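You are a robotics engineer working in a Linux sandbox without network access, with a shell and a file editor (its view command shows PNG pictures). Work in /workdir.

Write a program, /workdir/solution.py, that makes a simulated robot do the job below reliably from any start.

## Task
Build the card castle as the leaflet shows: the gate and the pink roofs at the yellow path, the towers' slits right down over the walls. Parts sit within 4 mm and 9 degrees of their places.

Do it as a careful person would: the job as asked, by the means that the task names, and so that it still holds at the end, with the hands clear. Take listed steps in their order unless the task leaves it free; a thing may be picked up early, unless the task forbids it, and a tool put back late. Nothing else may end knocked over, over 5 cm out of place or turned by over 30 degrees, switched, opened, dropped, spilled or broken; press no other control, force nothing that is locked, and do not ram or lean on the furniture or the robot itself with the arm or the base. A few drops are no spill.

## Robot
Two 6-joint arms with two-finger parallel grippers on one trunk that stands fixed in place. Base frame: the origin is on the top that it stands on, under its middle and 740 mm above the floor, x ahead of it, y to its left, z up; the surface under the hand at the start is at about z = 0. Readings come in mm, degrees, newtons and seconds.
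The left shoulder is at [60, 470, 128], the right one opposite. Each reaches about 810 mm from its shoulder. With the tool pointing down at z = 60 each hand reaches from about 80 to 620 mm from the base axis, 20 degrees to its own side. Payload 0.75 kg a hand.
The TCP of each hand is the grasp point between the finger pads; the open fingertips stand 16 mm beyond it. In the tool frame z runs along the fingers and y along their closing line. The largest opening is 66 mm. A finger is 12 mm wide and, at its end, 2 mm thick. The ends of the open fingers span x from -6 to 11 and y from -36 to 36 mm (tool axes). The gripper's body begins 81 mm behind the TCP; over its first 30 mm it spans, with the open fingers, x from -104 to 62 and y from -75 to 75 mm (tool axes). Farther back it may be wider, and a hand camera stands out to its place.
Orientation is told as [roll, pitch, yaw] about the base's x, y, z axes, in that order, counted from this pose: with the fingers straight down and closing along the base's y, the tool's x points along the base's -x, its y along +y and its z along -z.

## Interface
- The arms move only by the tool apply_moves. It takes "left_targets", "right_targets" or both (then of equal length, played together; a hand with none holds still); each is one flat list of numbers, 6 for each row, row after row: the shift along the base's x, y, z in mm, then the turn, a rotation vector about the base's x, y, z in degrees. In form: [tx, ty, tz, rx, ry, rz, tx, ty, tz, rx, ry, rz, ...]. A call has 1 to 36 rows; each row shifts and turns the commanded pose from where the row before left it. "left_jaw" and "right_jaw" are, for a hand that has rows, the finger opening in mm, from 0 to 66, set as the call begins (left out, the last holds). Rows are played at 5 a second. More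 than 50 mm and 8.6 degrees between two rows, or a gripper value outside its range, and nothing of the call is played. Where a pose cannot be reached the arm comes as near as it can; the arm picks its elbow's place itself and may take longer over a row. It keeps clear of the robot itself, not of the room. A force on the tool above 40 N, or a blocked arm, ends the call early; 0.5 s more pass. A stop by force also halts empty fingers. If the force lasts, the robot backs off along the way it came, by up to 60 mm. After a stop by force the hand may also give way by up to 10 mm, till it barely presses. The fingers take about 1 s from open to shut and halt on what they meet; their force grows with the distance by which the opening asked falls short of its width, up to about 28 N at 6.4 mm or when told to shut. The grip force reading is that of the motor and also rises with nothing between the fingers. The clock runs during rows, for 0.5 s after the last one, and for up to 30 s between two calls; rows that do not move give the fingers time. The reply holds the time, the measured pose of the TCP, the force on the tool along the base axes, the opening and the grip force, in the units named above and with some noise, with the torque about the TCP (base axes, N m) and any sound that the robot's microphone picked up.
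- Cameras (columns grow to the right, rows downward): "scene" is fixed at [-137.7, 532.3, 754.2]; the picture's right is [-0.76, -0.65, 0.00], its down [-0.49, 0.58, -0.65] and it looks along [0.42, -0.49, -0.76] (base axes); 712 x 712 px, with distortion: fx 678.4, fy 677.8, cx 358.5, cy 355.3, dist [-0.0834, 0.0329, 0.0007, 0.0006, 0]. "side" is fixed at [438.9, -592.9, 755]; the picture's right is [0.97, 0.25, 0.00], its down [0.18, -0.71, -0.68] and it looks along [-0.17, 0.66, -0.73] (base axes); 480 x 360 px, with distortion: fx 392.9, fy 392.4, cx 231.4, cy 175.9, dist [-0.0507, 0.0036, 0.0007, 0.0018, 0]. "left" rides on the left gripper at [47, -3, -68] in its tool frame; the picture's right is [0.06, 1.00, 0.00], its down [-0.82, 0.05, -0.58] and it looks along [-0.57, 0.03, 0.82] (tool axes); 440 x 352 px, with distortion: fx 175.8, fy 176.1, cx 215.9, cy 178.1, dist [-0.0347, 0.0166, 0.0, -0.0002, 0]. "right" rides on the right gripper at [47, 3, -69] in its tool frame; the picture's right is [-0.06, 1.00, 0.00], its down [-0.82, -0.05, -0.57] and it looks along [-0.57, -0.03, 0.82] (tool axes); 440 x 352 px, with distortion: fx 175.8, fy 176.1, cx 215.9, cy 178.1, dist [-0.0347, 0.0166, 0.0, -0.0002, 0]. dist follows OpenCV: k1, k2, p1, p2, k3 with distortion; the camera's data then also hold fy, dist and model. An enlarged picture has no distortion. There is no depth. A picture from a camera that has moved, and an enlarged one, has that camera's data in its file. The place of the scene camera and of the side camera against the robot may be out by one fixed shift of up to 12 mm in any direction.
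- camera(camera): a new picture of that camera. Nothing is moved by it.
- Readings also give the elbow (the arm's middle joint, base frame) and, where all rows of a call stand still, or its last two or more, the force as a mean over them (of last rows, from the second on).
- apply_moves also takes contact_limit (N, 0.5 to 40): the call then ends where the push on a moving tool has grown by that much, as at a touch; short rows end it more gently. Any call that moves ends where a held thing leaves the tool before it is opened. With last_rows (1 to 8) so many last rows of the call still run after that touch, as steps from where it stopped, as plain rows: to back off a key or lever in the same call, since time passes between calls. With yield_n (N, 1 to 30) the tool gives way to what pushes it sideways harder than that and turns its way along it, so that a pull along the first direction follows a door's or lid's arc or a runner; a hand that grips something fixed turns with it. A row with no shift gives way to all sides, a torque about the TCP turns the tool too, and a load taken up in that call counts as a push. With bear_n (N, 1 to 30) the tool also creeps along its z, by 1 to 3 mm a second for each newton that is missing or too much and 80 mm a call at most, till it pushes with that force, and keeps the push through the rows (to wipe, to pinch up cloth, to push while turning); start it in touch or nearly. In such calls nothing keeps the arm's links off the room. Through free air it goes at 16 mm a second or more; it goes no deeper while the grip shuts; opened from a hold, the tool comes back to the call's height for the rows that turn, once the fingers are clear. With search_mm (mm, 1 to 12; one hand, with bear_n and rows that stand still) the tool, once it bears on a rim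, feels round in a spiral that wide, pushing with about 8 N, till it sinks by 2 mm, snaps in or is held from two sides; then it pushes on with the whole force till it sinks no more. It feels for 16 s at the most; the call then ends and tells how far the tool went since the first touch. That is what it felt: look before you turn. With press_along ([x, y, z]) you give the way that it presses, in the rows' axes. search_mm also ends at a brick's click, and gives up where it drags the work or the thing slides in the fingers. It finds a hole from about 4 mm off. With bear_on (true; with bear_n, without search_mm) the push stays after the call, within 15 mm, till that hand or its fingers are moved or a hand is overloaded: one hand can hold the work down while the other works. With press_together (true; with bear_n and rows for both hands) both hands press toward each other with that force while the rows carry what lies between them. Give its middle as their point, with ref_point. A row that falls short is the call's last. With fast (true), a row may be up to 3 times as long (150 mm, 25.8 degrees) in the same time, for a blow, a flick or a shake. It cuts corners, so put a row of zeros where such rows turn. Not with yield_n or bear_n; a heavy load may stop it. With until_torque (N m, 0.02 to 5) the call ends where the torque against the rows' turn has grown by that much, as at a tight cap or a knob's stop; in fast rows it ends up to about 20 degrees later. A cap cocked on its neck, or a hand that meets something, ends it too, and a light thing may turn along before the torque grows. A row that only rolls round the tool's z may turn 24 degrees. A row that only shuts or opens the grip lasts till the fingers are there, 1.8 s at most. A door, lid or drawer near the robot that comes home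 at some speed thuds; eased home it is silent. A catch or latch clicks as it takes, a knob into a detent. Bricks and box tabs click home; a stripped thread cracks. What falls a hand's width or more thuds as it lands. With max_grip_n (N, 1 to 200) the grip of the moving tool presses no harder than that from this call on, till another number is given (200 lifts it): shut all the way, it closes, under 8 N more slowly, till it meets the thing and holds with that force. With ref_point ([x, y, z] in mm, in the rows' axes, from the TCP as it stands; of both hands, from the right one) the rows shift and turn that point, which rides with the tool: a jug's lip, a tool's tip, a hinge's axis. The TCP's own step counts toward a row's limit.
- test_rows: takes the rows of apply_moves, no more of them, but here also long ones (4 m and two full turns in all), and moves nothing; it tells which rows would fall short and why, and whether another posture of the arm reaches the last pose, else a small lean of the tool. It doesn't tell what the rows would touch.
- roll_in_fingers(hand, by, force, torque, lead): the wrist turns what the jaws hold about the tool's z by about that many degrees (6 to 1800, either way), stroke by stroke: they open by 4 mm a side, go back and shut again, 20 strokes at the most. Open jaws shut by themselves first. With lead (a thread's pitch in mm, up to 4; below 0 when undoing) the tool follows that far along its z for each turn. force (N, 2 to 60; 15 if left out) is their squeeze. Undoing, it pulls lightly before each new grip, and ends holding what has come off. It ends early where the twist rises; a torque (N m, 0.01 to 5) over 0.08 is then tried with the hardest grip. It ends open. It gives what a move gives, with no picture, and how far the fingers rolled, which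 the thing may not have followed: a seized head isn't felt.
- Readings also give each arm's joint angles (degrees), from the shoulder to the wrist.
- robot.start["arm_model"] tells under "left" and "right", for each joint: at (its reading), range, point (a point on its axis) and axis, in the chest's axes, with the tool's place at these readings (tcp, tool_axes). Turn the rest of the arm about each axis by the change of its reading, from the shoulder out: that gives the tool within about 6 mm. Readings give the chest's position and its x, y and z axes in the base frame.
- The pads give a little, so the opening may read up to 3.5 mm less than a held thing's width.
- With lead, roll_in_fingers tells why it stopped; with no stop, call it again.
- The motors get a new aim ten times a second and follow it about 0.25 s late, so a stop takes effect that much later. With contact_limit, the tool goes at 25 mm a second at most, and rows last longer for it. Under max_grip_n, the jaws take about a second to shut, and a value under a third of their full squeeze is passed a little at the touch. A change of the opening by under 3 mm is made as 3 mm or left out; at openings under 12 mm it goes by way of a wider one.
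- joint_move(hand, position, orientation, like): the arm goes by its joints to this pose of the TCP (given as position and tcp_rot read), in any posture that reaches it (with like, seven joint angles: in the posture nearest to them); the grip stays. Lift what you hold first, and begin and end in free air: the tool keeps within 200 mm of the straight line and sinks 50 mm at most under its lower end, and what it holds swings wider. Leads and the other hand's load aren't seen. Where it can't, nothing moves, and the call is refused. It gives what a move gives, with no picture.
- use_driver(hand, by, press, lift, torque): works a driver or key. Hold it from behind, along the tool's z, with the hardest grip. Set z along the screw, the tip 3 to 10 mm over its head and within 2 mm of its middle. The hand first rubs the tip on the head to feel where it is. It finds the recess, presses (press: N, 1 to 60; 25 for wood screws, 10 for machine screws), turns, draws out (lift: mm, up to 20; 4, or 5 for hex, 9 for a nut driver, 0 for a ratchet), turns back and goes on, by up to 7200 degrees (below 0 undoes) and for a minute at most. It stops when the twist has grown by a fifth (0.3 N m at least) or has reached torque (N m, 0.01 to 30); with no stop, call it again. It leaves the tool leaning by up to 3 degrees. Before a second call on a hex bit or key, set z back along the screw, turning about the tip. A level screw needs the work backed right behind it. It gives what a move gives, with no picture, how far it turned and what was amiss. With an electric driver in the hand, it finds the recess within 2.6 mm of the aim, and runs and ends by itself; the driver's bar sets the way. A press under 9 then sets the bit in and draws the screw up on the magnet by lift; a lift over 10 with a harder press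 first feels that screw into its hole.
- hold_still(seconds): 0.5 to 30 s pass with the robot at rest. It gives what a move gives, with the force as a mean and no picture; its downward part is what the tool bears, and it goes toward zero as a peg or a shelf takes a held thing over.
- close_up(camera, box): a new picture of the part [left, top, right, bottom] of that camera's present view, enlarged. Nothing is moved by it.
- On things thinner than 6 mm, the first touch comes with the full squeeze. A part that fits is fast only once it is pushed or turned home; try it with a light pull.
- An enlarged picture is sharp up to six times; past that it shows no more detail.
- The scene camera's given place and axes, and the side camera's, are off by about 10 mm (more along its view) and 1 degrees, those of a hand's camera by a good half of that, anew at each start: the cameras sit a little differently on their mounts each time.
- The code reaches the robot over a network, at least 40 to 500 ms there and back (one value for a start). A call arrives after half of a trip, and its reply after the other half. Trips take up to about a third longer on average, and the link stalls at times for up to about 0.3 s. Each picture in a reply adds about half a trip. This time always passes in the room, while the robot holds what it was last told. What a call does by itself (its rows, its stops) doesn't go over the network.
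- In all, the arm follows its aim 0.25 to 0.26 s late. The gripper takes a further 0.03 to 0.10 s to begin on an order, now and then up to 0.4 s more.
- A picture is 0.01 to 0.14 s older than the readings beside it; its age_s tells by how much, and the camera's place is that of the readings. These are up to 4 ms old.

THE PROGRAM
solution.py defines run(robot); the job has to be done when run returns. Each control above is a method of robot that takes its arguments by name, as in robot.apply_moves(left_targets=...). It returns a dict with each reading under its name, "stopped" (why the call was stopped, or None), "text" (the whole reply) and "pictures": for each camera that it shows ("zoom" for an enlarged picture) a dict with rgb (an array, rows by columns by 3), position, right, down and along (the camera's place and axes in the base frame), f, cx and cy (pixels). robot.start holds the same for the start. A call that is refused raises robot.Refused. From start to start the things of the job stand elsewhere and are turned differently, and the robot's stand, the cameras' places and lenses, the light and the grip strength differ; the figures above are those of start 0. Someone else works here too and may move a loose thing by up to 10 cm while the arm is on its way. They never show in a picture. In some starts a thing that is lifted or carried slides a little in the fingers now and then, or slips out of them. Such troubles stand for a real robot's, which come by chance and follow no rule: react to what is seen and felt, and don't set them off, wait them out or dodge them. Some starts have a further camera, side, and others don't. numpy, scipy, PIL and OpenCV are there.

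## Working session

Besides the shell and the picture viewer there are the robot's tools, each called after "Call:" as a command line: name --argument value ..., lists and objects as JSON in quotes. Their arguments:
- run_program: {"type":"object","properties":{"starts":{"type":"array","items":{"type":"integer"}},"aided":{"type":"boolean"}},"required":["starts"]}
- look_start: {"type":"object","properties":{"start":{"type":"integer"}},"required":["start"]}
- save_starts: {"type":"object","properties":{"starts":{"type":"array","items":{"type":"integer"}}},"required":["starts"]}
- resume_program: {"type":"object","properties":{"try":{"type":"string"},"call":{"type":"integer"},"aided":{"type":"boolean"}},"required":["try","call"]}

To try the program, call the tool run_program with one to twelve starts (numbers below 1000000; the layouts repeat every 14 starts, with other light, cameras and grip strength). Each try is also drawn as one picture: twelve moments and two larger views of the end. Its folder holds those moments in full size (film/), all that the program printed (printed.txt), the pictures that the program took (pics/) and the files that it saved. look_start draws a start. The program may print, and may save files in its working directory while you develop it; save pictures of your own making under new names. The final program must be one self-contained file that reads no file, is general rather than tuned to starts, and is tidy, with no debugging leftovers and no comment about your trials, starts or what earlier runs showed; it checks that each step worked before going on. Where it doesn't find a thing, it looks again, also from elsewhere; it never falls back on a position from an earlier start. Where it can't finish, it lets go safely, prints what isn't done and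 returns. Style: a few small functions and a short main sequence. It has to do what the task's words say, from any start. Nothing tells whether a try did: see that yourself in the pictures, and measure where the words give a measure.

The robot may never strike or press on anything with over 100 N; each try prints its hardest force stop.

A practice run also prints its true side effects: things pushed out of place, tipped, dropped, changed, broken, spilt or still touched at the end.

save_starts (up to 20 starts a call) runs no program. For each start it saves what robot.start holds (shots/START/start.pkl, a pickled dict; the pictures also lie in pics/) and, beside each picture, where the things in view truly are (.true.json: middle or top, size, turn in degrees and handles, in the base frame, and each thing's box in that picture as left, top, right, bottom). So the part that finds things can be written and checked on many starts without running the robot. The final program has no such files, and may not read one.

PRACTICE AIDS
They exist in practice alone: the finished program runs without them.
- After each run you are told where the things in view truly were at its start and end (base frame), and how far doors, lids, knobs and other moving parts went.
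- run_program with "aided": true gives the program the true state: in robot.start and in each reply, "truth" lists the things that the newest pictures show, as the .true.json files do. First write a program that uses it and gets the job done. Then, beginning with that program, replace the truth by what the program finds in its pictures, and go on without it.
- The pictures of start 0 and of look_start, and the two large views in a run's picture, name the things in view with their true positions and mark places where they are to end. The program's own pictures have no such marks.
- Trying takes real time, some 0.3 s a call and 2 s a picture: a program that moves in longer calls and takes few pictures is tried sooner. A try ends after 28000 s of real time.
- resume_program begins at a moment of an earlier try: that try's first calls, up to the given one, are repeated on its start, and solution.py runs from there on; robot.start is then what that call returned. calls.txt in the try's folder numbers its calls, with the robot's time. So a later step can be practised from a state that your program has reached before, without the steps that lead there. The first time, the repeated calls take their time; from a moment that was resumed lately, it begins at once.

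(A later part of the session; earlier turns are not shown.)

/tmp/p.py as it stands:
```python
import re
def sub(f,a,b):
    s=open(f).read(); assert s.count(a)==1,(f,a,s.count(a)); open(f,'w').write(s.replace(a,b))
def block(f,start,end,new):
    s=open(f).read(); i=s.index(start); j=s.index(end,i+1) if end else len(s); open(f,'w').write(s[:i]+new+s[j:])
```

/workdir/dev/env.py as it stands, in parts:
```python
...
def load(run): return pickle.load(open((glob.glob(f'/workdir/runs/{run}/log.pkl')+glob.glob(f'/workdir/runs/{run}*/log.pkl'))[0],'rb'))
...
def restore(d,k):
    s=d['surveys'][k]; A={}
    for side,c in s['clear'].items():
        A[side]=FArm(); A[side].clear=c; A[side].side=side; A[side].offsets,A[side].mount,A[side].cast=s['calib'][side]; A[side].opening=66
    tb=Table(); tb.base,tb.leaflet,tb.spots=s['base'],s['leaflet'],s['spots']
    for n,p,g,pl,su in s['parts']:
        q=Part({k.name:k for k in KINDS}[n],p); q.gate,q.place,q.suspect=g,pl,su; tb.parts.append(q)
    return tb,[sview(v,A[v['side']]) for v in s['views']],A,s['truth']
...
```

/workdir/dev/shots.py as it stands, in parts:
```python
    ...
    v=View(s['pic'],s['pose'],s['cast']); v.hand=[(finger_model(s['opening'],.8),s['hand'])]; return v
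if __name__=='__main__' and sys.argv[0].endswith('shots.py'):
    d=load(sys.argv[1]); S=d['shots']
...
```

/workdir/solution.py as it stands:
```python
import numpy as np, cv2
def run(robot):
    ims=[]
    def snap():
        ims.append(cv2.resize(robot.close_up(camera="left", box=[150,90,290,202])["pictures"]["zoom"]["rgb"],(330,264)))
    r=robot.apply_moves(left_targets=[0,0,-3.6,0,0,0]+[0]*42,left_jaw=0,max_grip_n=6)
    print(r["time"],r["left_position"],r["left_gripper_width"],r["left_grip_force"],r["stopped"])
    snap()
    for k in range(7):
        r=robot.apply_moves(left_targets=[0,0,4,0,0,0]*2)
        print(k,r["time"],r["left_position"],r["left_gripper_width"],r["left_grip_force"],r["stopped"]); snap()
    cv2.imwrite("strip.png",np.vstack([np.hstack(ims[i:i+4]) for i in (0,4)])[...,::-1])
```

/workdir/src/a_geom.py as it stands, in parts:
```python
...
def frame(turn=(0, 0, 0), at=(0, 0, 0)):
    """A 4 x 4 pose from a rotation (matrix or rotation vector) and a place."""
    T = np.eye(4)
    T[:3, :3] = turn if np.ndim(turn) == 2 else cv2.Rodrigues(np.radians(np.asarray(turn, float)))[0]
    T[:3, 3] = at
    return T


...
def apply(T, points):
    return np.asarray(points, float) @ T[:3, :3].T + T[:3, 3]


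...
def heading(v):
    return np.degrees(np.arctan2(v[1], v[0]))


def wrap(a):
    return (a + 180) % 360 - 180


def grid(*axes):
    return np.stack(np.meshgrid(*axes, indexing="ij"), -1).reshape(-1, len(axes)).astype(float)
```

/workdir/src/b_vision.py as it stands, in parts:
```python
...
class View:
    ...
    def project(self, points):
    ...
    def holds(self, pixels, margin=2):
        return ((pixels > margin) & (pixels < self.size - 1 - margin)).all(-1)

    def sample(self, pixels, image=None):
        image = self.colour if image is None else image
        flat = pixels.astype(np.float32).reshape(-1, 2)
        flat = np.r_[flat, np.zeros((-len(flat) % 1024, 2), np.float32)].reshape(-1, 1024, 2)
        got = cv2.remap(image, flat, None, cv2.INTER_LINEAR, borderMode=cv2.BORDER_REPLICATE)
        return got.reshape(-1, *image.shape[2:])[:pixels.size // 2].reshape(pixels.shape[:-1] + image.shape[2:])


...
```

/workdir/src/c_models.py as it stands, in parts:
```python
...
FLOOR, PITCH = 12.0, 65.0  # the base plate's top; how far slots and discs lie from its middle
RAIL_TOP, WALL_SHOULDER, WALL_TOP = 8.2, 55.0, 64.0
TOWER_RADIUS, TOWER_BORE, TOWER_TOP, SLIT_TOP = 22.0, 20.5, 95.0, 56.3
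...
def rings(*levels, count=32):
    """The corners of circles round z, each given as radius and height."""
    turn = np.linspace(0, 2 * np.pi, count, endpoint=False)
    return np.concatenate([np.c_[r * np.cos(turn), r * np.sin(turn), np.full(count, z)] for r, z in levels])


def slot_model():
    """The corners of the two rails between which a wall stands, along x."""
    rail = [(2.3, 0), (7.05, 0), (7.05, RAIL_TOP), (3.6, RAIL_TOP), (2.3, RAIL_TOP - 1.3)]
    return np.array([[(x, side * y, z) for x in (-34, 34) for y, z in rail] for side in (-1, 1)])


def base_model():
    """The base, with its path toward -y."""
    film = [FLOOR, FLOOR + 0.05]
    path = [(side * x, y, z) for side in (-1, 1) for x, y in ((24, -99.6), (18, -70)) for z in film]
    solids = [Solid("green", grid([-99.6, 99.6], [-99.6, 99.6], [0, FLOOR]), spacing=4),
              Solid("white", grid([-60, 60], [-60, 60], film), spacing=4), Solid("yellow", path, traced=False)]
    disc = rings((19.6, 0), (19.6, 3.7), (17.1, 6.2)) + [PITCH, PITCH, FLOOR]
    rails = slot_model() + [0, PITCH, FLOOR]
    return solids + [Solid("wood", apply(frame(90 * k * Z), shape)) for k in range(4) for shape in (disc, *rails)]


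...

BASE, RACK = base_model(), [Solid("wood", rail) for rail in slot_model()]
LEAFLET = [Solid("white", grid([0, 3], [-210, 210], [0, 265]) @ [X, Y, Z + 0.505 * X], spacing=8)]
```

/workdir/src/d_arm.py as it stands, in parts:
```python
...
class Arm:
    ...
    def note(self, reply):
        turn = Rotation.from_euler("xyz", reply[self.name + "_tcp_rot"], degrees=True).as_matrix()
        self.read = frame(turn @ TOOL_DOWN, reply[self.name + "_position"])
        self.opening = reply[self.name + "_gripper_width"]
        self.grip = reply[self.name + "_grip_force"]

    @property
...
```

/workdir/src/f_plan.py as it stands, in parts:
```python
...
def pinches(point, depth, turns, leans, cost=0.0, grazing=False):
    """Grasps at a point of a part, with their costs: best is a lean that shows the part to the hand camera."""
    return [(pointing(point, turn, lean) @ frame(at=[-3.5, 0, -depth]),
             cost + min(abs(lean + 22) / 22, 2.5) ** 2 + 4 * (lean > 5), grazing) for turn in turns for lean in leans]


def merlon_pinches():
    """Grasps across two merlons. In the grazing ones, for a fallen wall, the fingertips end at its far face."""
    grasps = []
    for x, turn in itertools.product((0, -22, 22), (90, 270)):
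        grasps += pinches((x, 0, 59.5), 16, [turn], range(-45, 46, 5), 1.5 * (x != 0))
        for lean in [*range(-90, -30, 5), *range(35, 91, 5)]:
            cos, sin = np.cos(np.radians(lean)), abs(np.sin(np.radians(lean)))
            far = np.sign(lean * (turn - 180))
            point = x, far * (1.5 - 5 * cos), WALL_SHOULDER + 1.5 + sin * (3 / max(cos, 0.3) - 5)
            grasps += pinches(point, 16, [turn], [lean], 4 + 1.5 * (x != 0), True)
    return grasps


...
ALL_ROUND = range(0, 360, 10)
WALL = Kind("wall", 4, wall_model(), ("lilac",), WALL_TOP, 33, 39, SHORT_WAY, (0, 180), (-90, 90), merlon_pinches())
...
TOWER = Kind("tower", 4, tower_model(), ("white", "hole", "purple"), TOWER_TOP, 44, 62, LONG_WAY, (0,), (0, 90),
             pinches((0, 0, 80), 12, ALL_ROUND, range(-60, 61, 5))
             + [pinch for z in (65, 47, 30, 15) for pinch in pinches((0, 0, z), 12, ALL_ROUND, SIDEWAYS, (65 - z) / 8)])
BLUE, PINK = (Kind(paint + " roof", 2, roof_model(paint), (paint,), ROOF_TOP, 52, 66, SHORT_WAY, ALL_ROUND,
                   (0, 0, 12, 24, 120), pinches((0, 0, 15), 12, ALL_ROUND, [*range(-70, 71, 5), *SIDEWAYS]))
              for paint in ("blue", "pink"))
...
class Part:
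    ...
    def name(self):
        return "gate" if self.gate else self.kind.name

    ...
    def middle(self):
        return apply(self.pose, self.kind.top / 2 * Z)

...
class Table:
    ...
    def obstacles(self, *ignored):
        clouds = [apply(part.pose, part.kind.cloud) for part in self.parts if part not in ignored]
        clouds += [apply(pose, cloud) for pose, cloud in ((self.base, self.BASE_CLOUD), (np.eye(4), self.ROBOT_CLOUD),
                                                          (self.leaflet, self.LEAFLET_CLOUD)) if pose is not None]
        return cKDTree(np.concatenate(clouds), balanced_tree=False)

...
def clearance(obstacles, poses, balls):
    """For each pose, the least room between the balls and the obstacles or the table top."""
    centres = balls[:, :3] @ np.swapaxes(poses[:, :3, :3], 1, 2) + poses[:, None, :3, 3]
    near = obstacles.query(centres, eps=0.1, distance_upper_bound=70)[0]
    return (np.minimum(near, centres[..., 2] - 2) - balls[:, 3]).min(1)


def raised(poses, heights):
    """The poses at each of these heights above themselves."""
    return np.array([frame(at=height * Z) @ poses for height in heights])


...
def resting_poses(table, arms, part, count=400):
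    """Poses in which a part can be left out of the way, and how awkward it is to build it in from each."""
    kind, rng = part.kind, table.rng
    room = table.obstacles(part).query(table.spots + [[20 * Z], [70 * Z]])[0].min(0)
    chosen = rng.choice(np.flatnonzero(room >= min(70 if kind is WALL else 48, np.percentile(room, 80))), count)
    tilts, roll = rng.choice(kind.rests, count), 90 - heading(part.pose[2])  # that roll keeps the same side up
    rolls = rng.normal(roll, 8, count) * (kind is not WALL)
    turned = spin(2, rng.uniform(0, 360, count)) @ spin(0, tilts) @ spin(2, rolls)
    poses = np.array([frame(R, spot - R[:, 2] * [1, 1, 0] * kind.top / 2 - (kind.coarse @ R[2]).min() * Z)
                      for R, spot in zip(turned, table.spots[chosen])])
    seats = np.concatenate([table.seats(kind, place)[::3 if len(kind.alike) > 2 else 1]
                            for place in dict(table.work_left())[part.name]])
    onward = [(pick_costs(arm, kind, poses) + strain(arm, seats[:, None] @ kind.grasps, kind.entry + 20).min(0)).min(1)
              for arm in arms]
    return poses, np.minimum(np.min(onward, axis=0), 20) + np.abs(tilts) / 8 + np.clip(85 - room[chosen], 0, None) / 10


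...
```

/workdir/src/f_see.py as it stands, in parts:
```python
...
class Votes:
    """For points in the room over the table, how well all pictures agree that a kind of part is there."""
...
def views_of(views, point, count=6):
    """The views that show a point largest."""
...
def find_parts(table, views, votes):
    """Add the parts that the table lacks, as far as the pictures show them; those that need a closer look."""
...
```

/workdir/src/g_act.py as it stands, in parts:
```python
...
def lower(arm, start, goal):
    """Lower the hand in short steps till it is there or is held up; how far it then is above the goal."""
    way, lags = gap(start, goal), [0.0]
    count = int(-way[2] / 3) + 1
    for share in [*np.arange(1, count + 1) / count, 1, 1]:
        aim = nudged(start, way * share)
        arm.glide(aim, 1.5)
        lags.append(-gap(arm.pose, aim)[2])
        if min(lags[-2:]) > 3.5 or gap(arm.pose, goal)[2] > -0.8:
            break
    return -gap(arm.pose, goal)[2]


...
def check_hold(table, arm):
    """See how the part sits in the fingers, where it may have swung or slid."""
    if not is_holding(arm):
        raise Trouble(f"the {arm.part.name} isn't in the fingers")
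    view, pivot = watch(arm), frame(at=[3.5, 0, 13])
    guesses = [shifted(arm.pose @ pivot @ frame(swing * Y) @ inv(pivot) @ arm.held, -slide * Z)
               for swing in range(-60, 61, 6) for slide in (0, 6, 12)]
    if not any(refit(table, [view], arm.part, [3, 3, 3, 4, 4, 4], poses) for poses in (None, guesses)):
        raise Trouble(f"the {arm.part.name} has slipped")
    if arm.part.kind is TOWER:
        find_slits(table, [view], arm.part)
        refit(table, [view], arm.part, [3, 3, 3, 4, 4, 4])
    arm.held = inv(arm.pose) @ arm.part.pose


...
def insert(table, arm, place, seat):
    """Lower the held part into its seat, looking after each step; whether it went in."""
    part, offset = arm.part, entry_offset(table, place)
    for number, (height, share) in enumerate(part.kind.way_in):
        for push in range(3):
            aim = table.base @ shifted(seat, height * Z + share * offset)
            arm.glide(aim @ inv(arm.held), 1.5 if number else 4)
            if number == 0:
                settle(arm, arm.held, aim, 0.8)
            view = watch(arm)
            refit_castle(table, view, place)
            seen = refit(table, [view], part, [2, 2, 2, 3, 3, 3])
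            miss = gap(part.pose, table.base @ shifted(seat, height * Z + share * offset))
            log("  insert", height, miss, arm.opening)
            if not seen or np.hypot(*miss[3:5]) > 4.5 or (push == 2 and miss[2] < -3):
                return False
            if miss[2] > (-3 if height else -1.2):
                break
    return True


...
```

Call:
resume_program --try "022_start26" --call 131 --aided true

```text
start 26: the program ran to its end; ended at 315 s after 16 calls; force stops 0; side effects: ca wall1 is still touched; picture: runs/026_start26/film.png
truly, at the start (base frame, mm): castle base middle [160.0, 20.0, 10.0], turned -90.0 degrees; gate wall middle [51.0, 239.0, 38.0], turned -85.0 degrees; slit tower middle [228.0, 409.0, 22.0], turned -163.0 degrees; pink tower roof middle [44.0, -112.0, 36.0], turned 4.0 degrees; castle wall middle [95.0, 243.0, 38.0], turned -85.0 degrees; slit tower middle [227.0, 173.0, 54.0], turned 120.0 degrees; pink tower roof middle [125.0, -253.0, 39.0], turned 90.0 degrees; castle wall middle [140.0, 247.0, 38.0], turned -85.0 degrees; slit tower middle [198.0, -82.0, 34.0], turned 173.0 degrees; blue tower roof middle [4.0, -257.0, 39.0], turned -32.0 degrees; castle wall middle [6.0, 235.0, 38.0], turned -85.0 degrees; slit tower middle [251.0, -370.0, 22.0], turned 22.0 degrees; blue tower roof middle [125.0, -167.0, 39.0], turned 90.0 degrees; coin chute middle [330.0, -645.0, 46.0], turned 180.0 degrees; tower board middle [125.0, -210.0, 3.0], turned -90.0 degrees; castle leaflet middle [432.0, 4.0, 133.0], turned -105.0 degrees
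truly, at the end (base frame, mm): castle base middle [160.0, 20.0, 10.0], turned -90.0 degrees; gate wall middle [51.0, 239.0, 38.0], turned -85.0 degrees; slit tower middle [228.0, 409.0, 22.0], turned -163.0 degrees; pink tower roof middle [44.0, -112.0, 36.0], turned 4.0 degrees; castle wall middle [93.0, 247.0, 82.0], turned -85.0 degrees; slit tower middle [227.0, 172.0, 54.0], turned 120.0 degrees; pink tower roof middle [125.0, -253.0, 39.0], turned 90.0 degrees; castle wall middle [140.0, 246.0, 38.0], turned -85.0 degrees; slit tower middle [198.0, -82.0, 34.0], turned 173.0 degrees; blue tower roof middle [4.0, -257.0, 39.0], turned -32.0 degrees; castle wall middle [6.0, 235.0, 38.0], turned -85.0 degrees; slit tower middle [251.0, -370.0, 22.0], turned 22.0 degrees; blue tower roof middle [125.0, -167.0, 39.0], turned 90.0 degrees; wall board middle [120.0, 245.0, 10.0], turned -85.0 degrees; tower board middle [125.0, -210.0, 3.0], turned -90.0 degrees; castle leaflet middle [432.0, 4.0, 133.0], turned -105.0 degrees
304.1 [100.8, 246.6, 77.6] 32.7 5.1 None
0 305.6 [99.9, 249.3, 78.7] 32.7 5.1 None
1 307.2 [99.4, 250.0, 86.9] 32.7 4.9 None
2 308.7 [99.6, 249.8, 94.0] 32.7 5.1 None
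3 310.3 [99.9, 249.0, 101.9] 32.7 6.2 None
4 311.8 [100.2, 249.1, 110.6] 32.7 5.2 None
5 313.3 [99.8, 249.4, 118.7] 32.7 5.5 None
6 314.9 [99.8, 249.1, 126.7] 32.7 5.3 None
```

View /workdir/runs/026_start26/strip.png

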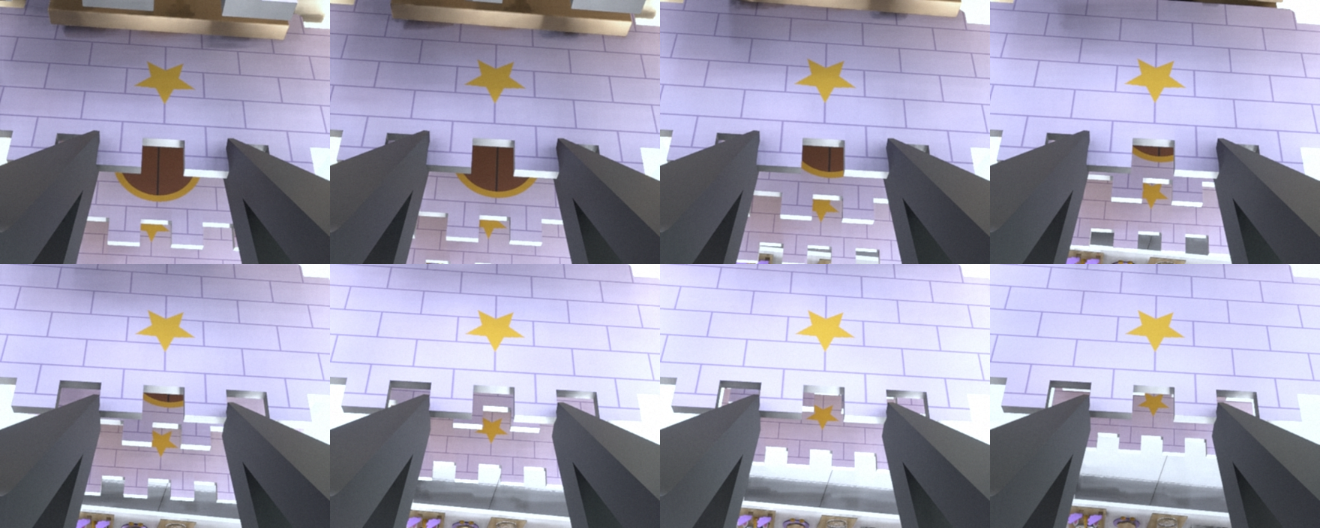

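```bash
cd /workdir; grep -A5 "!! TROUBLE" runs/024_start25/log.txt | cut -c1-200 | head -30; python3 - <<'EOF'
exec(open('/workdir/dev/env.py').read())
d=load('024_start25')
ks=[k for k,(n,kw,r) in enumerate(d['rec']) if r.get('stopped')]
print(ks)
for k in [*range(ks[0]-2,ks[0]+14),*range(ks[1]-1,ks[1]+3),*range(ks[-1]-1,len(d['rec']))]:
    n,kw,r=d['rec'][k]
    if n=='apply_moves' and 'left_targets' in kw: print(k,r.get('time'),r.get('left_position'),r.get('left_tcp_rot'),r.get('left_gripper_width'),r.get('left_force'),len(kw.get('left_targets',[]))//6,kw.get('left_jaw'),(r.get('stopped') or '')[:70])
print(d['rec'][ks[0]][2]['text'][:600])
EOF
```

```text
  153 !! TROUBLE 0 3 6 stopped in row 6 (left hand): the force on the tool passed its limit at 40 N (the readings are from after the stop); the commanded pose is now the measured one
  164 refit wall [ 0.73 -0.52  0.71 -0.58 -1.04  0.31] 0.83 [212, 212, 37] #22
  166 refit wall [ 0.34  0.2  -0.15 -0.01 -0.02 -0.01] 0.81 [200, 37, 200] #23
  169 refit wall [ 0.75 -0.32 -0.89 -0.01 -0.26  0.  ] 0.82 [125] #24
  169    HOLD 1 0 (-1.3 6.7)7N
  171 refit wall [ 2.2  -0.02  0.    0.01 -2.08 -0.03] 0.95 [181] #25
--
  291 !! TROUBLE 6 3 6 stopped in row 4 (left hand): the force on the tool passed its limit at 40 N (the readings are from after the stop); the commanded pose is now the measured one
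  298 refit wall [-0.97  2.61  0.12 -0.02  0.03  0.34] 0.97 [219, 220, 54] #64
  300 refit wall [-0.01  0.38 -0.29  0.01 -0.02  0.02] 0.97 [209, 132, 37] #65
  305 refit wall [ 0.97 -0.26 -0.63  0.05  0.15 -0.08] 0.76 [142] #66
  305    HOLD 7 0 (-1.2 6.0)7N
  307 refit wall [ 2.01  0.02  0.07 -0.01 -1.94 -0.05] 0.98 [188] #67
--
  318 !! TROUBLE 7 0 6 stopped in row 5 (left hand): the force on the tool passed its limit at 44 N (the readings are from after the stop); the commanded pose is now the measured one
  323 Traceback (most recent call last):
  File "solution.py", line 1746, in run
    _run(Spy(robot))
    ~~~~^^^^^^^^^^^^
  File "solution.py", line 1764, in _walls
[157, 159, 351, 389, 392]
155 341.8 [3.9, 199.6, 94.4] [-5.2, -50.5, -170.7] 32.6 [1.5, 1.1, 19.9] 2 None 
156 343.5 [2.2, 199.5, 93.8] [-4.9, -51.0, -170.7] 32.6 [0.8, 1.3, 31.4] 4 None 
157 345.6 [1.6, 198.8, 94.1] [-5.0, -51.2, -170.4] 32.6 [-0.1, 0.4, 3.9] 6 None stopped in row 6 (left hand): the force on the tool passed its limit a
158 355.2 [215.6, 364.8, 196.1] [1.9, 44.1, 20.6] 32.6 [0.3, -0.3, 2.5] 36 None 
159 357.7 [216.7, 362.7, 54.7] [2.4, 43.9, 22.3] 19.6 [0.9, -0.1, 0.9] 7 None stopped in row 7 (left hand): the held thing left the tool; the comman
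160 359.4 [216.8, 362.7, 54.7] [2.4, 43.9, 22.2] 27.6 [-1.9, -0.2, 0.3] 3 27.6 
161 363.1 [216.1, 363.6, 136.0] [1.8, 43.9, 21.1] 27.6 [-1.3, -1.1, -3.7] 14 None 
164 372.9 [89.2, 201.5, 142.0] [-3.7, -34.1, -173.0] 38.6 [1.1, -1.2, 2.1] 30 39.0 
166 376.7 [88.2, 202.4, 96.4] [-2.5, -33.0, -173.3] 38.6 [0.0, -1.4, 2.9] 6 None 
168 379.6 [88.5, 201.1, 95.1] [-2.6, -32.6, -172.4] 38.6 [0.8, 0.6, 0.6] 2 None 
169 380.7 [88.2, 202.0, 93.2] [-2.7, -32.2, -172.6] 38.6 [2.0, -3.4, 0.6] 1 None 
170 382.0 [88.3, 202.0, 89.2] [-2.6, -32.4, -172.9] 38.6 [0.1, -1.3, 3.3] 2 None 
158 355.2 [215.6, 364.8, 196.1] [1.9, 44.1, 20.6] 32.6 [0.3, -0.3, 2.5] 36 None 
159 357.7 [216.7, 362.7, 54.7] [2.4, 43.9, 22.3] 19.6 [0.9, -0.1, 0.9] 7 None stopped in row 7 (left hand): the held thing left the tool; the comman
160 359.4 [216.8, 362.7, 54.7] [2.4, 43.9, 22.2] 27.6 [-1.9, -0.2, 0.3] 3 27.6 
161 363.1 [216.1, 363.6, 136.0] [1.8, 43.9, 21.1] 27.6 [-1.3, -1.1, -3.7] 14 None 
391 734.1 [128.0, 204.8, 96.8] [-1.1, -32.6, -171.5] 32.8 [1.3, 6.6, 24.6] 4 None 
392 736.1 [128.2, 203.6, 97.1] [-0.8, -32.7, -170.9] 32.6 [-0.1, 0.8, 4.4] 6 None stopped in row 6 (left hand): the force on the tool passed its limit a
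time: 345.6
left_position: [1.6, 198.8, 94.1]
left_tcp_rot: [-5.0, -51.2, -170.4]
left_force: [-0.1, 0.4, 3.9]
left_moment: [0.03, -0.11, 0.0]
left_gripper_width: 32.6
left_grip_force: 5.7
left_joint angles: [69.7, 0.9, 0.0, 133.1, 50.7, 74.5, -130.5]
left_elbow: [82.0, 409.9, 427.1]
right_position: [329.6, -275.6, 279.1]
right_tcp_rot: [-2.0, -25.9, 123.0]
right_force: [0.4, 0.2, -0.9]
right_moment: [-0.01, 0.01, -0.02]
right_gripper_width: 66.0
right_grip_force: 0.1
right_joint angles: [20.7, -4.9, 0.0, 89.9, 26.0, 97.9, -98.9]
right_elbow: [91.0, -458.1, 432.1]
left joints allow a turn abou
```

```bash
cd /workdir; ls runs/024_start25/film | head -20; python3 - <<'EOF'
exec(open('/workdir/dev/env.py').read())
from PIL import Image
F=sorted(glob.glob('/workdir/runs/024_start25/film/*'))
ims=[cv2.resize(np.array(Image.open(f).convert('RGB')),(500,400)) for f in F[4:10]]
PL.grid(ims,3,'/tmp/a.png')
# force stats in free lowering
for run in ('021_start0','021_start2','021_start13','022_start19','022_start23','023_start13'):
    d=load(run); F=[]
    for n,kw,r in d['rec']:
        for h in ('left','right'):
            if n=='apply_moves' and h+'_targets' in kw: F.append(r[h+'_force'])
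    F=np.array(F); print(run,np.percentile(F[:,2],[0,1,10,50,90,99,100]).round(1),np.percentile(np.hypot(F[:,0],F[:,1]),[90,99,100]).round(1))
EOF
```

```text
00_0s.png
01_23s.png
02_56s.png
03_82s.png
04_107s.png
05_139s.png
06_228s.png
07_295s.png
08_377s.png
09_466s.png
10_607s.png
11_739s.png
021_start0 [-5.6 -4.5 -3.2  1.1  2.8  6.5  8.7] [ 5.6  8.7 11.3]
021_start2 [-6.2 -4.7 -3.3  0.9  2.8  9.5 16.6] [ 5.3  9.5 10.7]
021_start13 [-6.2 -5.6 -3.7  0.9  3.   4.5  5.4] [ 6.2  9.2 11.3]
022_start19 [-6.3 -5.3 -3.6  0.1  3.   4.8  5.3] [ 5.6  8.4 10.2]
022_start23 [-5.6 -4.6 -3.3 -0.2  2.6  3.8  4.2] [ 5.8  9.5 10.9]
023_start13 [-6.  -4.5 -3.5  1.6  3.2  6.3  7.9] [5.7 8.8 9.6]
```

View /tmp/a.png

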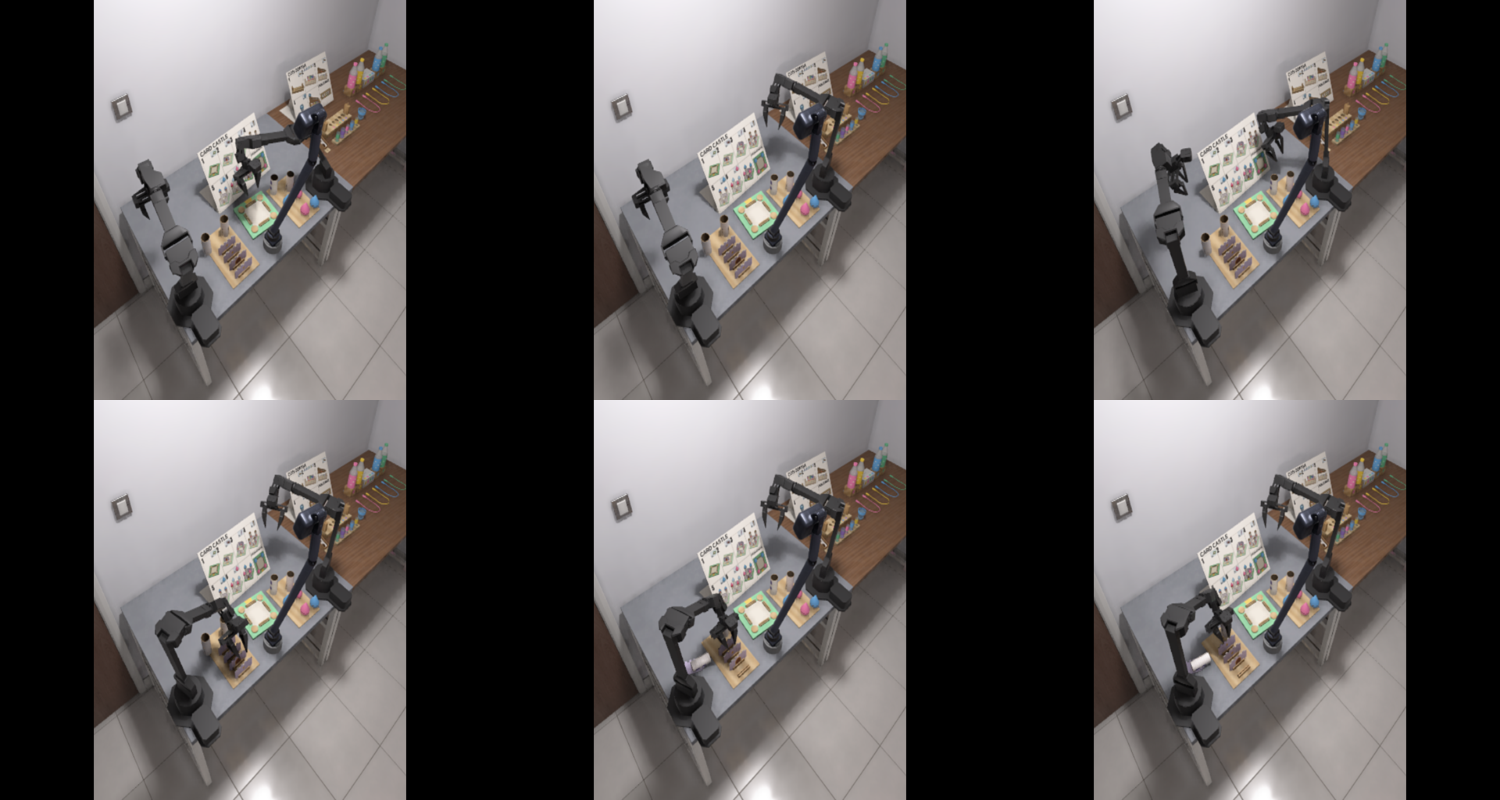

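```bash
cd /workdir; cat > dev/replay.py <<'EOF'
# replay.py RUN first last chunk camera [box]: writes a solution.py that repeats recorded calls (0-based) in chunks, with pictures. Resume at call=first.
exec(open('/workdir/dev/env.py').read())
run,a,b,ch,cam=sys.argv[1],int(sys.argv[2]),int(sys.argv[3]),int(sys.argv[4]),sys.argv[5]
box=eval(sys.argv[6]) if len(sys.argv)>6 else None
calls=[(k,{x:(np.array(y).tolist() if 'targets' in x else y) for x,y in kw.items()}) for k,(n,kw,r) in enumerate(load(run)['rec']) if a<=k<=b and n=='apply_moves']
open('/workdir/solution.py','w').write(f'''
import numpy as np, cv2
def run(robot):
    ims=[]; last={{}}
    for k,kw in {calls!r}:
        key=[x for x in kw if "targets" in x][0]; h=key.split("_")[0]
        for i in range(0,len(kw[key]),{6*ch}):
            r=robot.apply_moves(**{{**kw,key:kw[key][i:i+{6*ch}]}})
            p=robot.close_up(camera={cam!r},box={box!r}) if {box!r} else robot.camera(camera={cam!r})
            im=cv2.resize(list(p["pictures"].values())[0]["rgb"],(300,300)); cv2.putText(im,f"{{k}}.{{i//6}}",(5,15),0,.5,(255,255,0),1); ims.append(im)
            print(k,i//6,r[h+"_position"],r[h+"_gripper_width"],(r["stopped"] or "")[:60])
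            if r["stopped"]: break
    ims+=[0*ims[0]]*(-len(ims)%5)
    cv2.imwrite("strip.png",np.vstack([np.hstack(ims[i:i+5]) for i in range(0,len(ims),5)])[...,::-1])
''')
EOF
python3 dev/replay.py 024_start25 158 161 5 scene "[150,250,450,550]"
```

```text
(no output)
```

Call:
resume_program --try "024_start25" --call 158 --aided true

```text
start 25: the program ran to its end; ended at 377 s after 26 calls; force stops 1, the hardest at 40 N; side effects: none; picture: runs/027_start25/film.png
truly, at the start (base frame, mm): castle base middle [173.0, -42.0, 10.0], turned 85.0 degrees; gate wall middle [38.0, 201.0, 38.0], turned -90.0 degrees; slit tower middle [190.0, 285.0, 54.0], turned 29.0 degrees; pink tower roof middle [7.0, -256.0, 39.0], turned -172.0 degrees; castle wall middle [83.0, 201.0, 38.0], turned -90.0 degrees; slit tower middle [204.0, 159.0, 54.0], turned 110.0 degrees; pink tower roof middle [104.0, -298.0, 39.0], turned 89.0 degrees; castle wall middle [128.0, 202.0, 38.0], turned -90.0 degrees; slit tower middle [212.0, -204.0, 54.0], turned -147.0 degrees; blue tower roof middle [2.0, -330.0, 39.0], turned 5.0 degrees; castle wall middle [-7.0, 201.0, 38.0], turned -90.0 degrees; slit tower middle [168.0, -290.0, 54.0], turned -5.0 degrees; blue tower roof middle [105.0, -212.0, 39.0], turned 89.0 degrees; coin chute middle [330.0, -695.0, 46.0], turned 180.0 degrees; tower board middle [104.0, -255.0, 3.0], turned -91.0 degrees; castle leaflet middle [422.0, -80.0, 133.0], turned -86.0 degrees
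truly, at the end (base frame, mm): castle base middle [173.0, -42.0, 10.0], turned 85.0 degrees; gate wall middle [38.0, 201.0, 38.0], turned -90.0 degrees; slit tower middle [160.0, 336.0, 25.0], turned 13.0 degrees; pink tower roof middle [7.0, -256.0, 39.0], turned -172.0 degrees; castle wall middle [83.0, 201.0, 38.0], turned -90.0 degrees; slit tower middle [204.0, 159.0, 54.0], turned 110.0 degrees; pink tower roof middle [104.0, -298.0, 39.0], turned 89.0 degrees; castle wall middle [128.0, 202.0, 38.0], turned -90.0 degrees; slit tower middle [212.0, -204.0, 54.0], turned -147.0 degrees; blue tower roof middle [2.0, -330.0, 39.0], turned 5.0 degrees; castle wall middle [178.0, 361.0, 2.0], turned 72.0 degrees; slit tower middle [168.0, -290.0, 54.0], turned -5.0 degrees; blue tower roof middle [105.0, -212.0, 39.0], turned 89.0 degrees; wall board middle [108.0, 202.0, 10.0], turned -90.0 degrees; castle leaflet middle [422.0, -80.0, 133.0], turned -86.0 degrees; tower board middle [104.0, -255.0, 3.0], turned -91.0 degrees
158 0 [2.5, 199.4, 174.9] 32.6 
158 5 [55.9, 209.3, 188.9] 32.6 
158 10 [105.8, 230.8, 201.4] 32.6 
158 15 [149.8, 261.3, 215.0] 32.6 
158 20 [184.7, 301.5, 231.1] 32.6 
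158 25 [208.7, 346.5, 247.7] 32.6 
158 30 [218.0, 365.0, 215.9] 32.6 
158 35 [217.8, 364.6, 195.8] 32.6 
159 0 [218.1, 363.0, 93.8] 25.6 stopped in row 5 (left hand): the held thing left the tool; 
160 0 [218.1, 363.0, 93.5] 27.6 
161 0 [219.5, 363.4, 122.8] 27.6 
161 5 [218.4, 364.0, 151.4] 27.6 
161 10 [218.6, 363.4, 174.7] 27.6
```

View /workdir/runs/027_start25/strip.png

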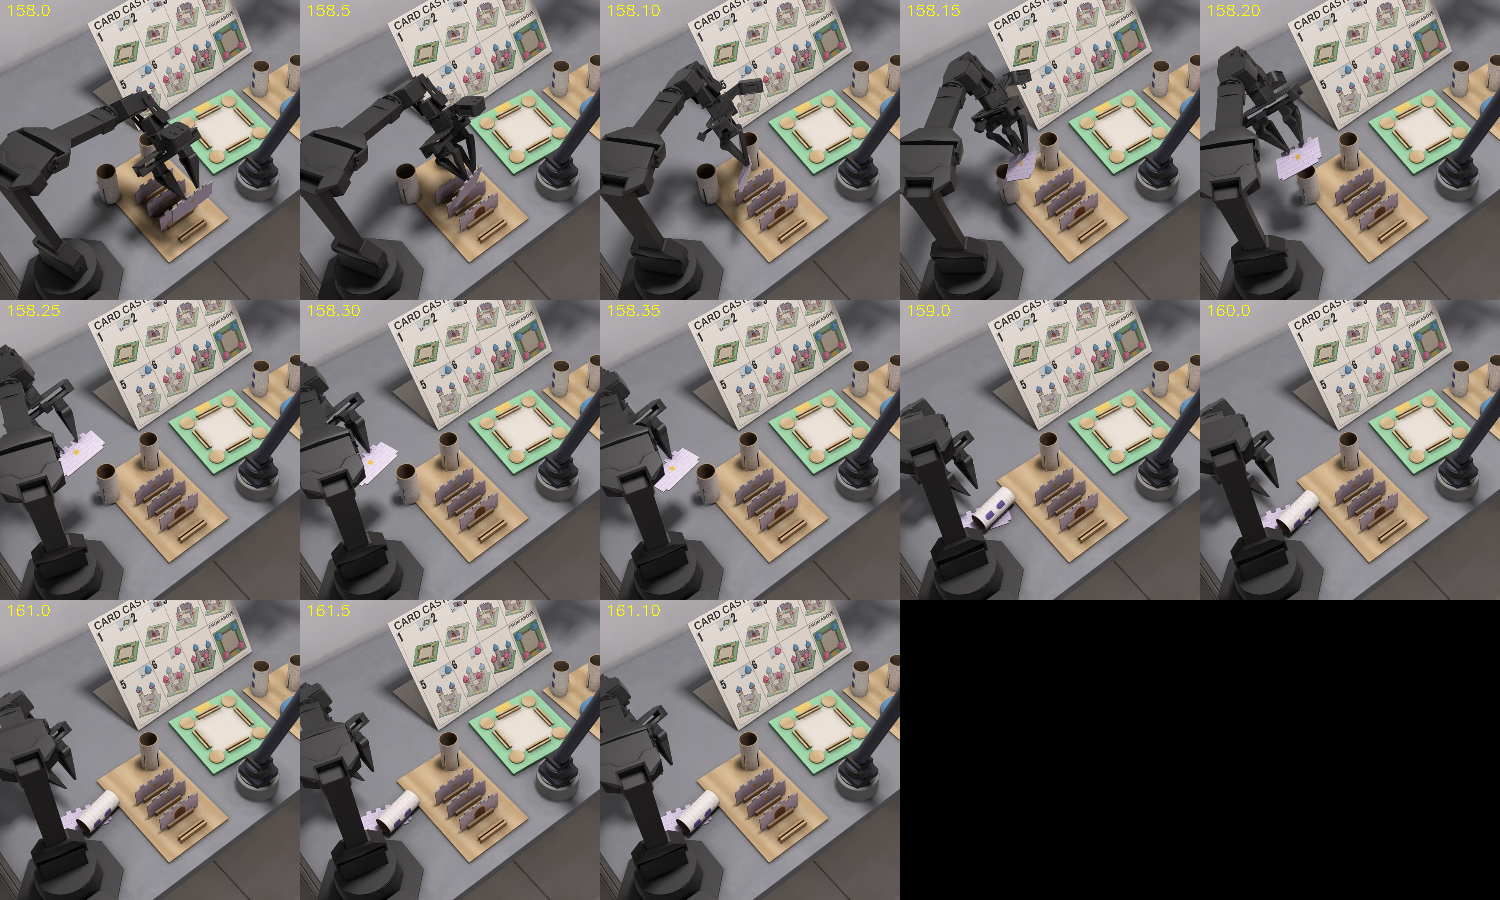

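```bash
cd /workdir; cat > /tmp/e.py <<'EOF'
exec(open('/tmp/p.py').read())
f='src/c_models.py'
sub(f,'def slot_model():','def slot_model(top):')
sub(f,"(7.05, RAIL_TOP), (3.6, RAIL_TOP), (2.3, RAIL_TOP - 1.3)]","(7.05, top), (3.6, top), (2.3, top - 1.3)]")
sub(f,"slot_model() + [0","slot_model(8.2) + [0")
sub(f,"in slot_model()]","in slot_model(14)]")
sub(f,"RAIL_TOP, WALL_SHOULDER, WALL_TOP = 8.2, 55.0, 64.0","WALL_SHOULDER, WALL_TOP = 55.0, 64.0")
f='src/d_arm.py'
sub(f,'''        self.grip = reply[self.name + "_grip_force"]
''','''        self.load = reply[self.name + "_force"][2]  # how hard the hand is held up
        self.grip = reply[self.name + "_grip_force"]  # dev
''')
f='src/f_plan.py'
sub(f,'''        grasps += pinches((x, 0, 59.5), 16, [turn], range(-45, 46, 5), 1.5 * (x != 0))
''','''        for lean in range(-45, 46, 5):
            point = x, 0, WALL_SHOULDER + 0.6 + 1.5 * abs(np.tan(np.radians(lean)))
            grasps += pinches(point, 16, [turn], [lean], 1.5 * (x != 0))
''')
sub(f,"pinches((0, 0, 15), 12, ALL_ROUND, [*range","pinches((0, 0, 13), 12, ALL_ROUND, [*range")
sub(f,'''    room = table.obstacles(part).query(table.spots + [[20 * Z], [70 * Z]])[0].min(0)
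''','''    obstacles = table.obstacles(part)
    room = obstacles.query(table.spots + [[20 * Z], [70 * Z]])[0].min(0)
''')
sub(f,'''    return poses, np.minimum(np.min(onward, axis=0), 20) + np.abs(tilts) / 8 + np.clip(85 - room[chosen], 0, None) / 10
''','''    balls = np.insert(kind.coarse, 3, 0, axis=1)
    spare = np.min([clearance(obstacles, lifted, balls) for lifted in raised(poses, (20, 50, 80))], axis=0)
    costs = np.minimum(np.min(onward, axis=0), 20) + np.abs(tilts) / 8 + np.clip(85 - room[chosen], 0, None) / 10
    return poses, np.where(spare > 14, costs, np.inf)
''')
f='src/g_act.py'
sub(f,"        if min(lags[-2:]) > 3.5 or gap(arm.pose, goal)[2] > -0.8:","        if min(lags[-2:]) > 3.5 or arm.load > 12 or gap(arm.pose, goal)[2] > -0.8:")
sub(f,"or (push == 2 and miss[2] < -3):","or (miss[2] < -3 and (push == 2 or arm.load > 20)):")
sub(f,"for swing in range(-60, 61, 6) for slide in (0, 6, 12)]","for swing in range(-60, 61, 6) for slide in (0, 6, 12, -7, -14)]")
sub(f,"if miss[2] > (-3 if height else -1.2):","if miss[2] > (-3 if height else -1.2) or arm.load > 20:")
EOF
python3 /tmp/e.py; grep -n RAIL_TOP src/*.py
cat > dev/d6.py <<'EOF'
exec(open('/workdir/dev/env.py').read())
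import os
from multiprocessing import Pool
KN={'castle wall':WALL,'gate wall':WALL,'slit tower':TOWER,'blue tower roof':BLUE,'pink tower roof':PINK}
CASES=[(f'022_start{s}',1) for s in (15,18,19,22,23,25,26)]+[('021_start7',1),('021_start7',2),('023_start17',1)]
LOG=[]
def log(*a): LOG.append(a)
def uniq(T):
    out=[]
    for t in T[::-1]:
        if t['name'] in KN and not any(np.linalg.norm(np.subtract(t['centre'],u['centre']))<6 for u in out): out.append(t)
    return out
def setup(run,k):
    d=load(run); tb,V,A,T=restore(d,k); s=d['surveys'][k]
    T=[t for _,_,r in d['rec'][s['call']-42:s['call']] for t in r.get('truth') or []]
    b=[t for t in T if t['name']=='castle base'][-1]; fix=inv(tb.base@inv(frame(b['yaw']*Z+round(wrap(heading(tb.base[:,0])-b['yaw'])/90)*90*Z,[*b['centre'][:2],0])))
    T=uniq(T)
    for t in T: t['centre']=apply(inv(fix),t['centre'])
    tb.parts=[p for p in tb.parts if any(KN[t['name']] is p.kind and np.linalg.norm(t['centre']-p.middle)<9 for t in T)]
    return d,tb,V,[t for t in T if not any(KN[t['name']] is p.kind and np.linalg.norm(t['centre']-p.middle)<9 for p in tb.parts)]
def one(c):
    d,tb,V,T=setup(*c); t0=time.time(); del LOG[:]; n=len(tb.parts)
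    vo=Votes(V,tb.parts); find_parts(tb,V,vo); o=f"{c[0][-2:]} {time.time()-t0:3.0f}s"
    for t in T:
        L=[l for l in LOG if l[0] in('  found','  not') and l[1]==KN[t['name']].name and np.linalg.norm(l[2]-t['centre'])<14]
        l=max(L,key=lambda l:(l[0]=='  found',l[5]),default=None)
        o+=f" | {KN[t['name']].name[0]}{t['tilt']:.0f}"+(" MISS" if l is None else f" {'ok' if 'found' in l[0] else 'NO'} {l[5]:.2f} e{np.linalg.norm(l[2]-t['centre']):.0f} t{l[3]}")
    for p in tb.parts[n:]:
        if not any(KN[t['name']] is p.kind and np.linalg.norm(t['centre']-p.middle)<14 for t in T): o+=f" FALSE {p.name} {p.middle.round()}"
    return o
if __name__=='__main__' and 'd6' in sys.argv[0]:
    with Pool(os.cpu_count()) as P: print(*P.map(one,CASES if len(sys.argv)<2 else [CASES[i] for i in eval(sys.argv[1])],1),sep='\n')
EOF
nproc; OMP_NUM_THREADS=1 python3 dev/d6.py
```

```text
2
15  68s | b119 NO 0.35 e14 t41 | w92 MISS | p119 NO 0.45 e10 t82 | w4 ok 0.70 e2 t1 | t90 ok 0.77 e3 t91
18  37s | b25 ok 0.76 e4 t21 | w114 NO 0.38 e3 t110 | t90 ok 0.92 e3 t90 | w9 ok 0.49 e5 t1 | w77 NO 0.43 e3 t75 | p109 ok 0.61 e3 t110
19  15s | b14 ok 0.86 e1 t14 | w10 ok 0.56 e2 t1 | w0 ok 0.66 e5 t1 | t90 ok 0.81 e1 t91 | p0 ok 0.86 e1 t1
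22  43s | b93 ok 0.62 e0 t95 | w98 ok 0.63 e3 t92 | t90 MISS | w8 ok 0.75 e2 t9 | p119 ok 0.62 e1 t125
23  26s | b0 ok 0.89 e1 t3 | w0 MISS | t90 ok 0.81 e1 t90 | w88 MISS | w71 NO 0.48 e6 t84 | p0 ok 0.80 e1 t1 | w86 MISS
25  39s | b0 ok 0.67 e8 t19 | t88 ok 0.73 e2 t90 | w106 NO 0.16 e12 t67
26  38s | b117 NO 0.48 e2 t117 | w109 NO 0.39 e4 t68 | t100 ok 0.88 e2 t100 | w90 MISS | w46 NO 0.46 e2 t40
t7  31s | w98 MISS
t7  32s | w98 MISS
17   7s | t0 ok 0.85 e1 t0
```

```bash
cd /workdir; cat > /tmp/v.py <<'EOF'
exec(open('/workdir/dev/d6.py').read())
def st(V,P):
    C=np.array([np.median(v.sample(v.project(P)),0) for v in V]); return C
for c in CASES[:8]:
    d,tb,V,T=setup(*c); print(c,[a.cast for a in {v.arm for v in V}])
    sp=tb.spots[tb.spots[:,2]<1]
    for t in T:
        if t['tilt']<60 or t['tilt']>115 or KN[t['name']] not in(WALL,TOWER): continue
        W=views_of(V,t['centre'],6); ring=rings((14,0),count=12) if KN[t['name']] is WALL else rings((5,18),count=12)
        C=st(W,t['centre']+ring); tab=[]
        for v in W:
            u=v.project(sp); ok=v.holds(u)&(v.sample(u,v.arm.clear)>.9); tab.append(np.median(v.sample(u[ok]),0) if ok.any() else [np.nan]*3)
        tab=np.array(tab)
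        print('  ',t['name'][:8],t['tilt'],'L',C[:,0],'a',C[:,1],'b',C[:,2],'dL',C[:,0]-tab[:,0],'tab',np.nanmedian(tab,0))
    W=views_of(V,tb.base[:3,3],6); C=st(W,apply(tb.base,rings((25,12),count=12))); print('   court      L',C[:,0],'a',C[:,1],'b',C[:,2])
EOF
python3 /tmp/v.py 2>&1 | sed 's/  */ /g; s/0\././g'
```

```text
('022_start15', 1) [array([.01, .04]), array([.03, .03])]
 castle w 92 L [5.54 5.53 5.57 5.57 5.48 5.55] a [ .04 .04 -.01 -. .04 .04] b [ .03 .04 -.04 -.04 .03 .01] dL [.75 .47 .47 .5 .61 .65] tab [ 4.98 -.01 .06]
 slit tow 90 L [5.48 5.47 5.08 5.03 5.51 5.51] a [-. .01 .04 .04 -.01 -. ] b [-.04 -.02 .01 . -.04 -.04] dL [.38 .85 .21 .28 .39 .27] tab [ 4.99 -.01 .05]
 court L [5.53 5.5 5.47 5.46 5.57 5.49] a [ .02 .02 .02 .02 -. .02] b [-.03 -.02 -.03 -.03 -.04 -.02]
('022_start18', 1) [array([ .02, -.02]), array([ .06, -.03])]
 castle w 114 L [5.38 5.39 5.36 5.32 5.37 5.35] a [.04 .04 .04 .04 .04 .03] b [.13 .12 .12 .11 .09 .11] dL [.38 .36 .66 .38 .32 .4 ] tab [ 4.98 -.01 .05]
 slit tow 90 L [5.33 5.23 5.5 5.47 5.43 5.52] a [ .02 .02 -.03 -.03 -.02 -.02] b [.02 .02 .02 .02 .03 .02] dL [.51 .35 .45 .45 .64 .46] tab [ 4.95 -.01 .05]
 castle w 77 L [5.37 5.41 5.49 5.42 5.34 5.4 ] a [.03 .02 .03 .02 .03 .01] b [.12 .11 .11 .1 .11 .1 ] dL [.66 .38 .38 .41 .43 .4 ] tab [ 5. -.01 .05]
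 court L [5.49 5.35 5.32 5.37 5.48 5.38] a [-.01 -. -. . . . ] b [-.02 -.02 -.02 -.02 -.02 -.01]
('022_start19', 1) [array([ .01, -.03]), array([ .01, -.03])]
 slit tow 90 L [5.57 5.53 5.12 5.57 5.07 5.57] a [-.01 -.01 .04 -.01 .04 -.01] b [.02 .02 .01 .03 .01 .02] dL [ .33 .47 .05 1.08 -.09 .48] tab [ 5.08 -.01 .05]
 court L [5.52 5.48 5.48 5.51 5.56 5.51] a [-.01 -. .02 -.01 -.01 -. ] b [-.01 -. -.02 -. .02 -.01]
('022_start22', 1) [array([-. , -.01]), array([-.04, .01])]
 castle w 98 L [5.45 5.45 5.46 5.51 5.44 5.46] a [.05 .05 .06 .05 .05 .06] b [.13 .12 .12 .12 .09 .12] dL [.4 .41 .39 .48 .39 .38] tab [ 5.05 -.01 .06]
 slit tow 90 L [5.54 5.49 5.52 5.54 5.53 5.57] a [.02 .02 .02 .02 .02 .04] b [ .02 .01 .01 .02 .02 -.01] dL [.49 .44 .48 .47 .43 .45] tab [ 5.06 -.01 .06]
 court L [5.35 5.35 5.35 5.41 5.32 5.44] a [.05 .06 .06 .04 .06 .03] b [.04 .02 .01 .05 .06 .01]
('022_start23', 1) [array([ .04, -.05]), array([-.02, -.03])]
 slit tow 90 L [5.07 5.32 5.45 5.43 5.39 5.57] a [.03 .03 .02 . .01 .02] b [. .01 .01 .01 .01 .03] dL [.44 .47 .5 .5 .52 .41] tab [ 4.9 -.01 .05]
 castle w 88 L [5.52 5.55 5.57 5.57 5.36 5.53] a [.03 .02 .02 .02 .04 .03] b [.08 .06 .03 .03 .12 .07] dL [.46 .45 .41 .46 .48 .48] tab [ 5.08 -.01 .05]
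 castle w 71 L [5.46 5.57 5.56 5.52 5.57 5.57] a [.05 .02 .03 .04 .02 .03] b [.11 .03 .05 .09 .03 .04] dL [.68 .87 .45 .43 .41 .44] tab [ 5.1 -.01 .05]
 gate wal 86 L [5.13 5.12 5.26 4.98 5.25 4.81] a [.19 .22 .16 .26 .16 .28] b [-.18 -.28 -.14 -.22 -.11 -.14] dL [ .02 .01 .09 -.11 .12 -.03] tab [ 5.11 -.01 .05]
 court L [5.5 5.35 5.37 5.53 5.34 5.57] a [.01 .02 .02 .01 .02 .02] b [-.02 -.02 -.02 -.01 -.02 .03]
('022_start25', 1) [array([ .04, -.04]), array([-. , -.02])]
 slit tow 88 L [5.48 5.49 5.38 5.52 5.47 5.49] a [-.02 -.01 -.01 -.02 . . ] b [.03 .02 .02 .03 .02 .03] dL [.71 .78 .3 .42 .36 .38] tab [ 5.09 -.01 .06]
 castle w 106 L [5.51 5.52 5.52 5.25 5.33 5.54] a [.04 .04 .04 .04 .04 .02] b [.1 .11 .09 .09 .09 .08] dL [.43 .43 .56 .37 .42 .44] tab [ 5.02 -.01 .06]
 court L [5.44 5.23 5.5 5.52 5.51 5.27] a [.02 .01 .01 .01 .01 .02] b [-.01 -.02 -.01 -.01 -.01 -.02]
('022_start26', 1) [array([.01, .03]), array([-.07, .07])]
 castle w 109 L [5.57 5.42 5.37 5.31 5.49 5.55] a [.07 .06 .06 .07 .05 .04] b [-.07 .13 .15 .15 .04 -.05] dL [.35 .42 .48 .58 .38 .49] tab [ 5.03 -.01 .05]
 slit tow 100 L [5.53 5.32 5.55 5.55 5.54 5.32] a [.02 .04 .03 .04 . .05] b [-.03 .01 -.06 -.07 -.05 .13] dL [.79 .6 .52 .67 .39 .38] tab [ 4.91 -.01 .06]
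 castle w 90 L [5.57 5.46 5.49 5.46 5.51 5.55] a [.07 .05 .05 .05 .05 .05] b [-.07 .09 .04 .08 . -.05] dL [.35 .46 .61 .73 .4 .49] tab [ 5.03 -.01 .05]
 court L [5.55 5.47 5.54 5.52 5.57 5.46] a [ .03 .02 .02 .02 -. .02] b [-.07 -.03 -.06 -.03 -.03 -.03]
('021_start7', 1) [array([ .07, -.1 ]), array([ .06, -.07])]
 castle w 98 L [5.42 5.53 5.55 5.56 5.57 5.51] a [ . -.02 -.03 -.06 -.06 .01] b [.09 .09 .08 .09 .07 .09] dL [.53 .43 .37 .46 .34 .45] tab [ 5.1 -.01 .05]
 court L [5.41 5.49 5.57 5.53 5.54 5.52] a [-. .01 -.06 -.03 -.06 -.02] b [ .01 -. .07 .01 .03 .01]
```

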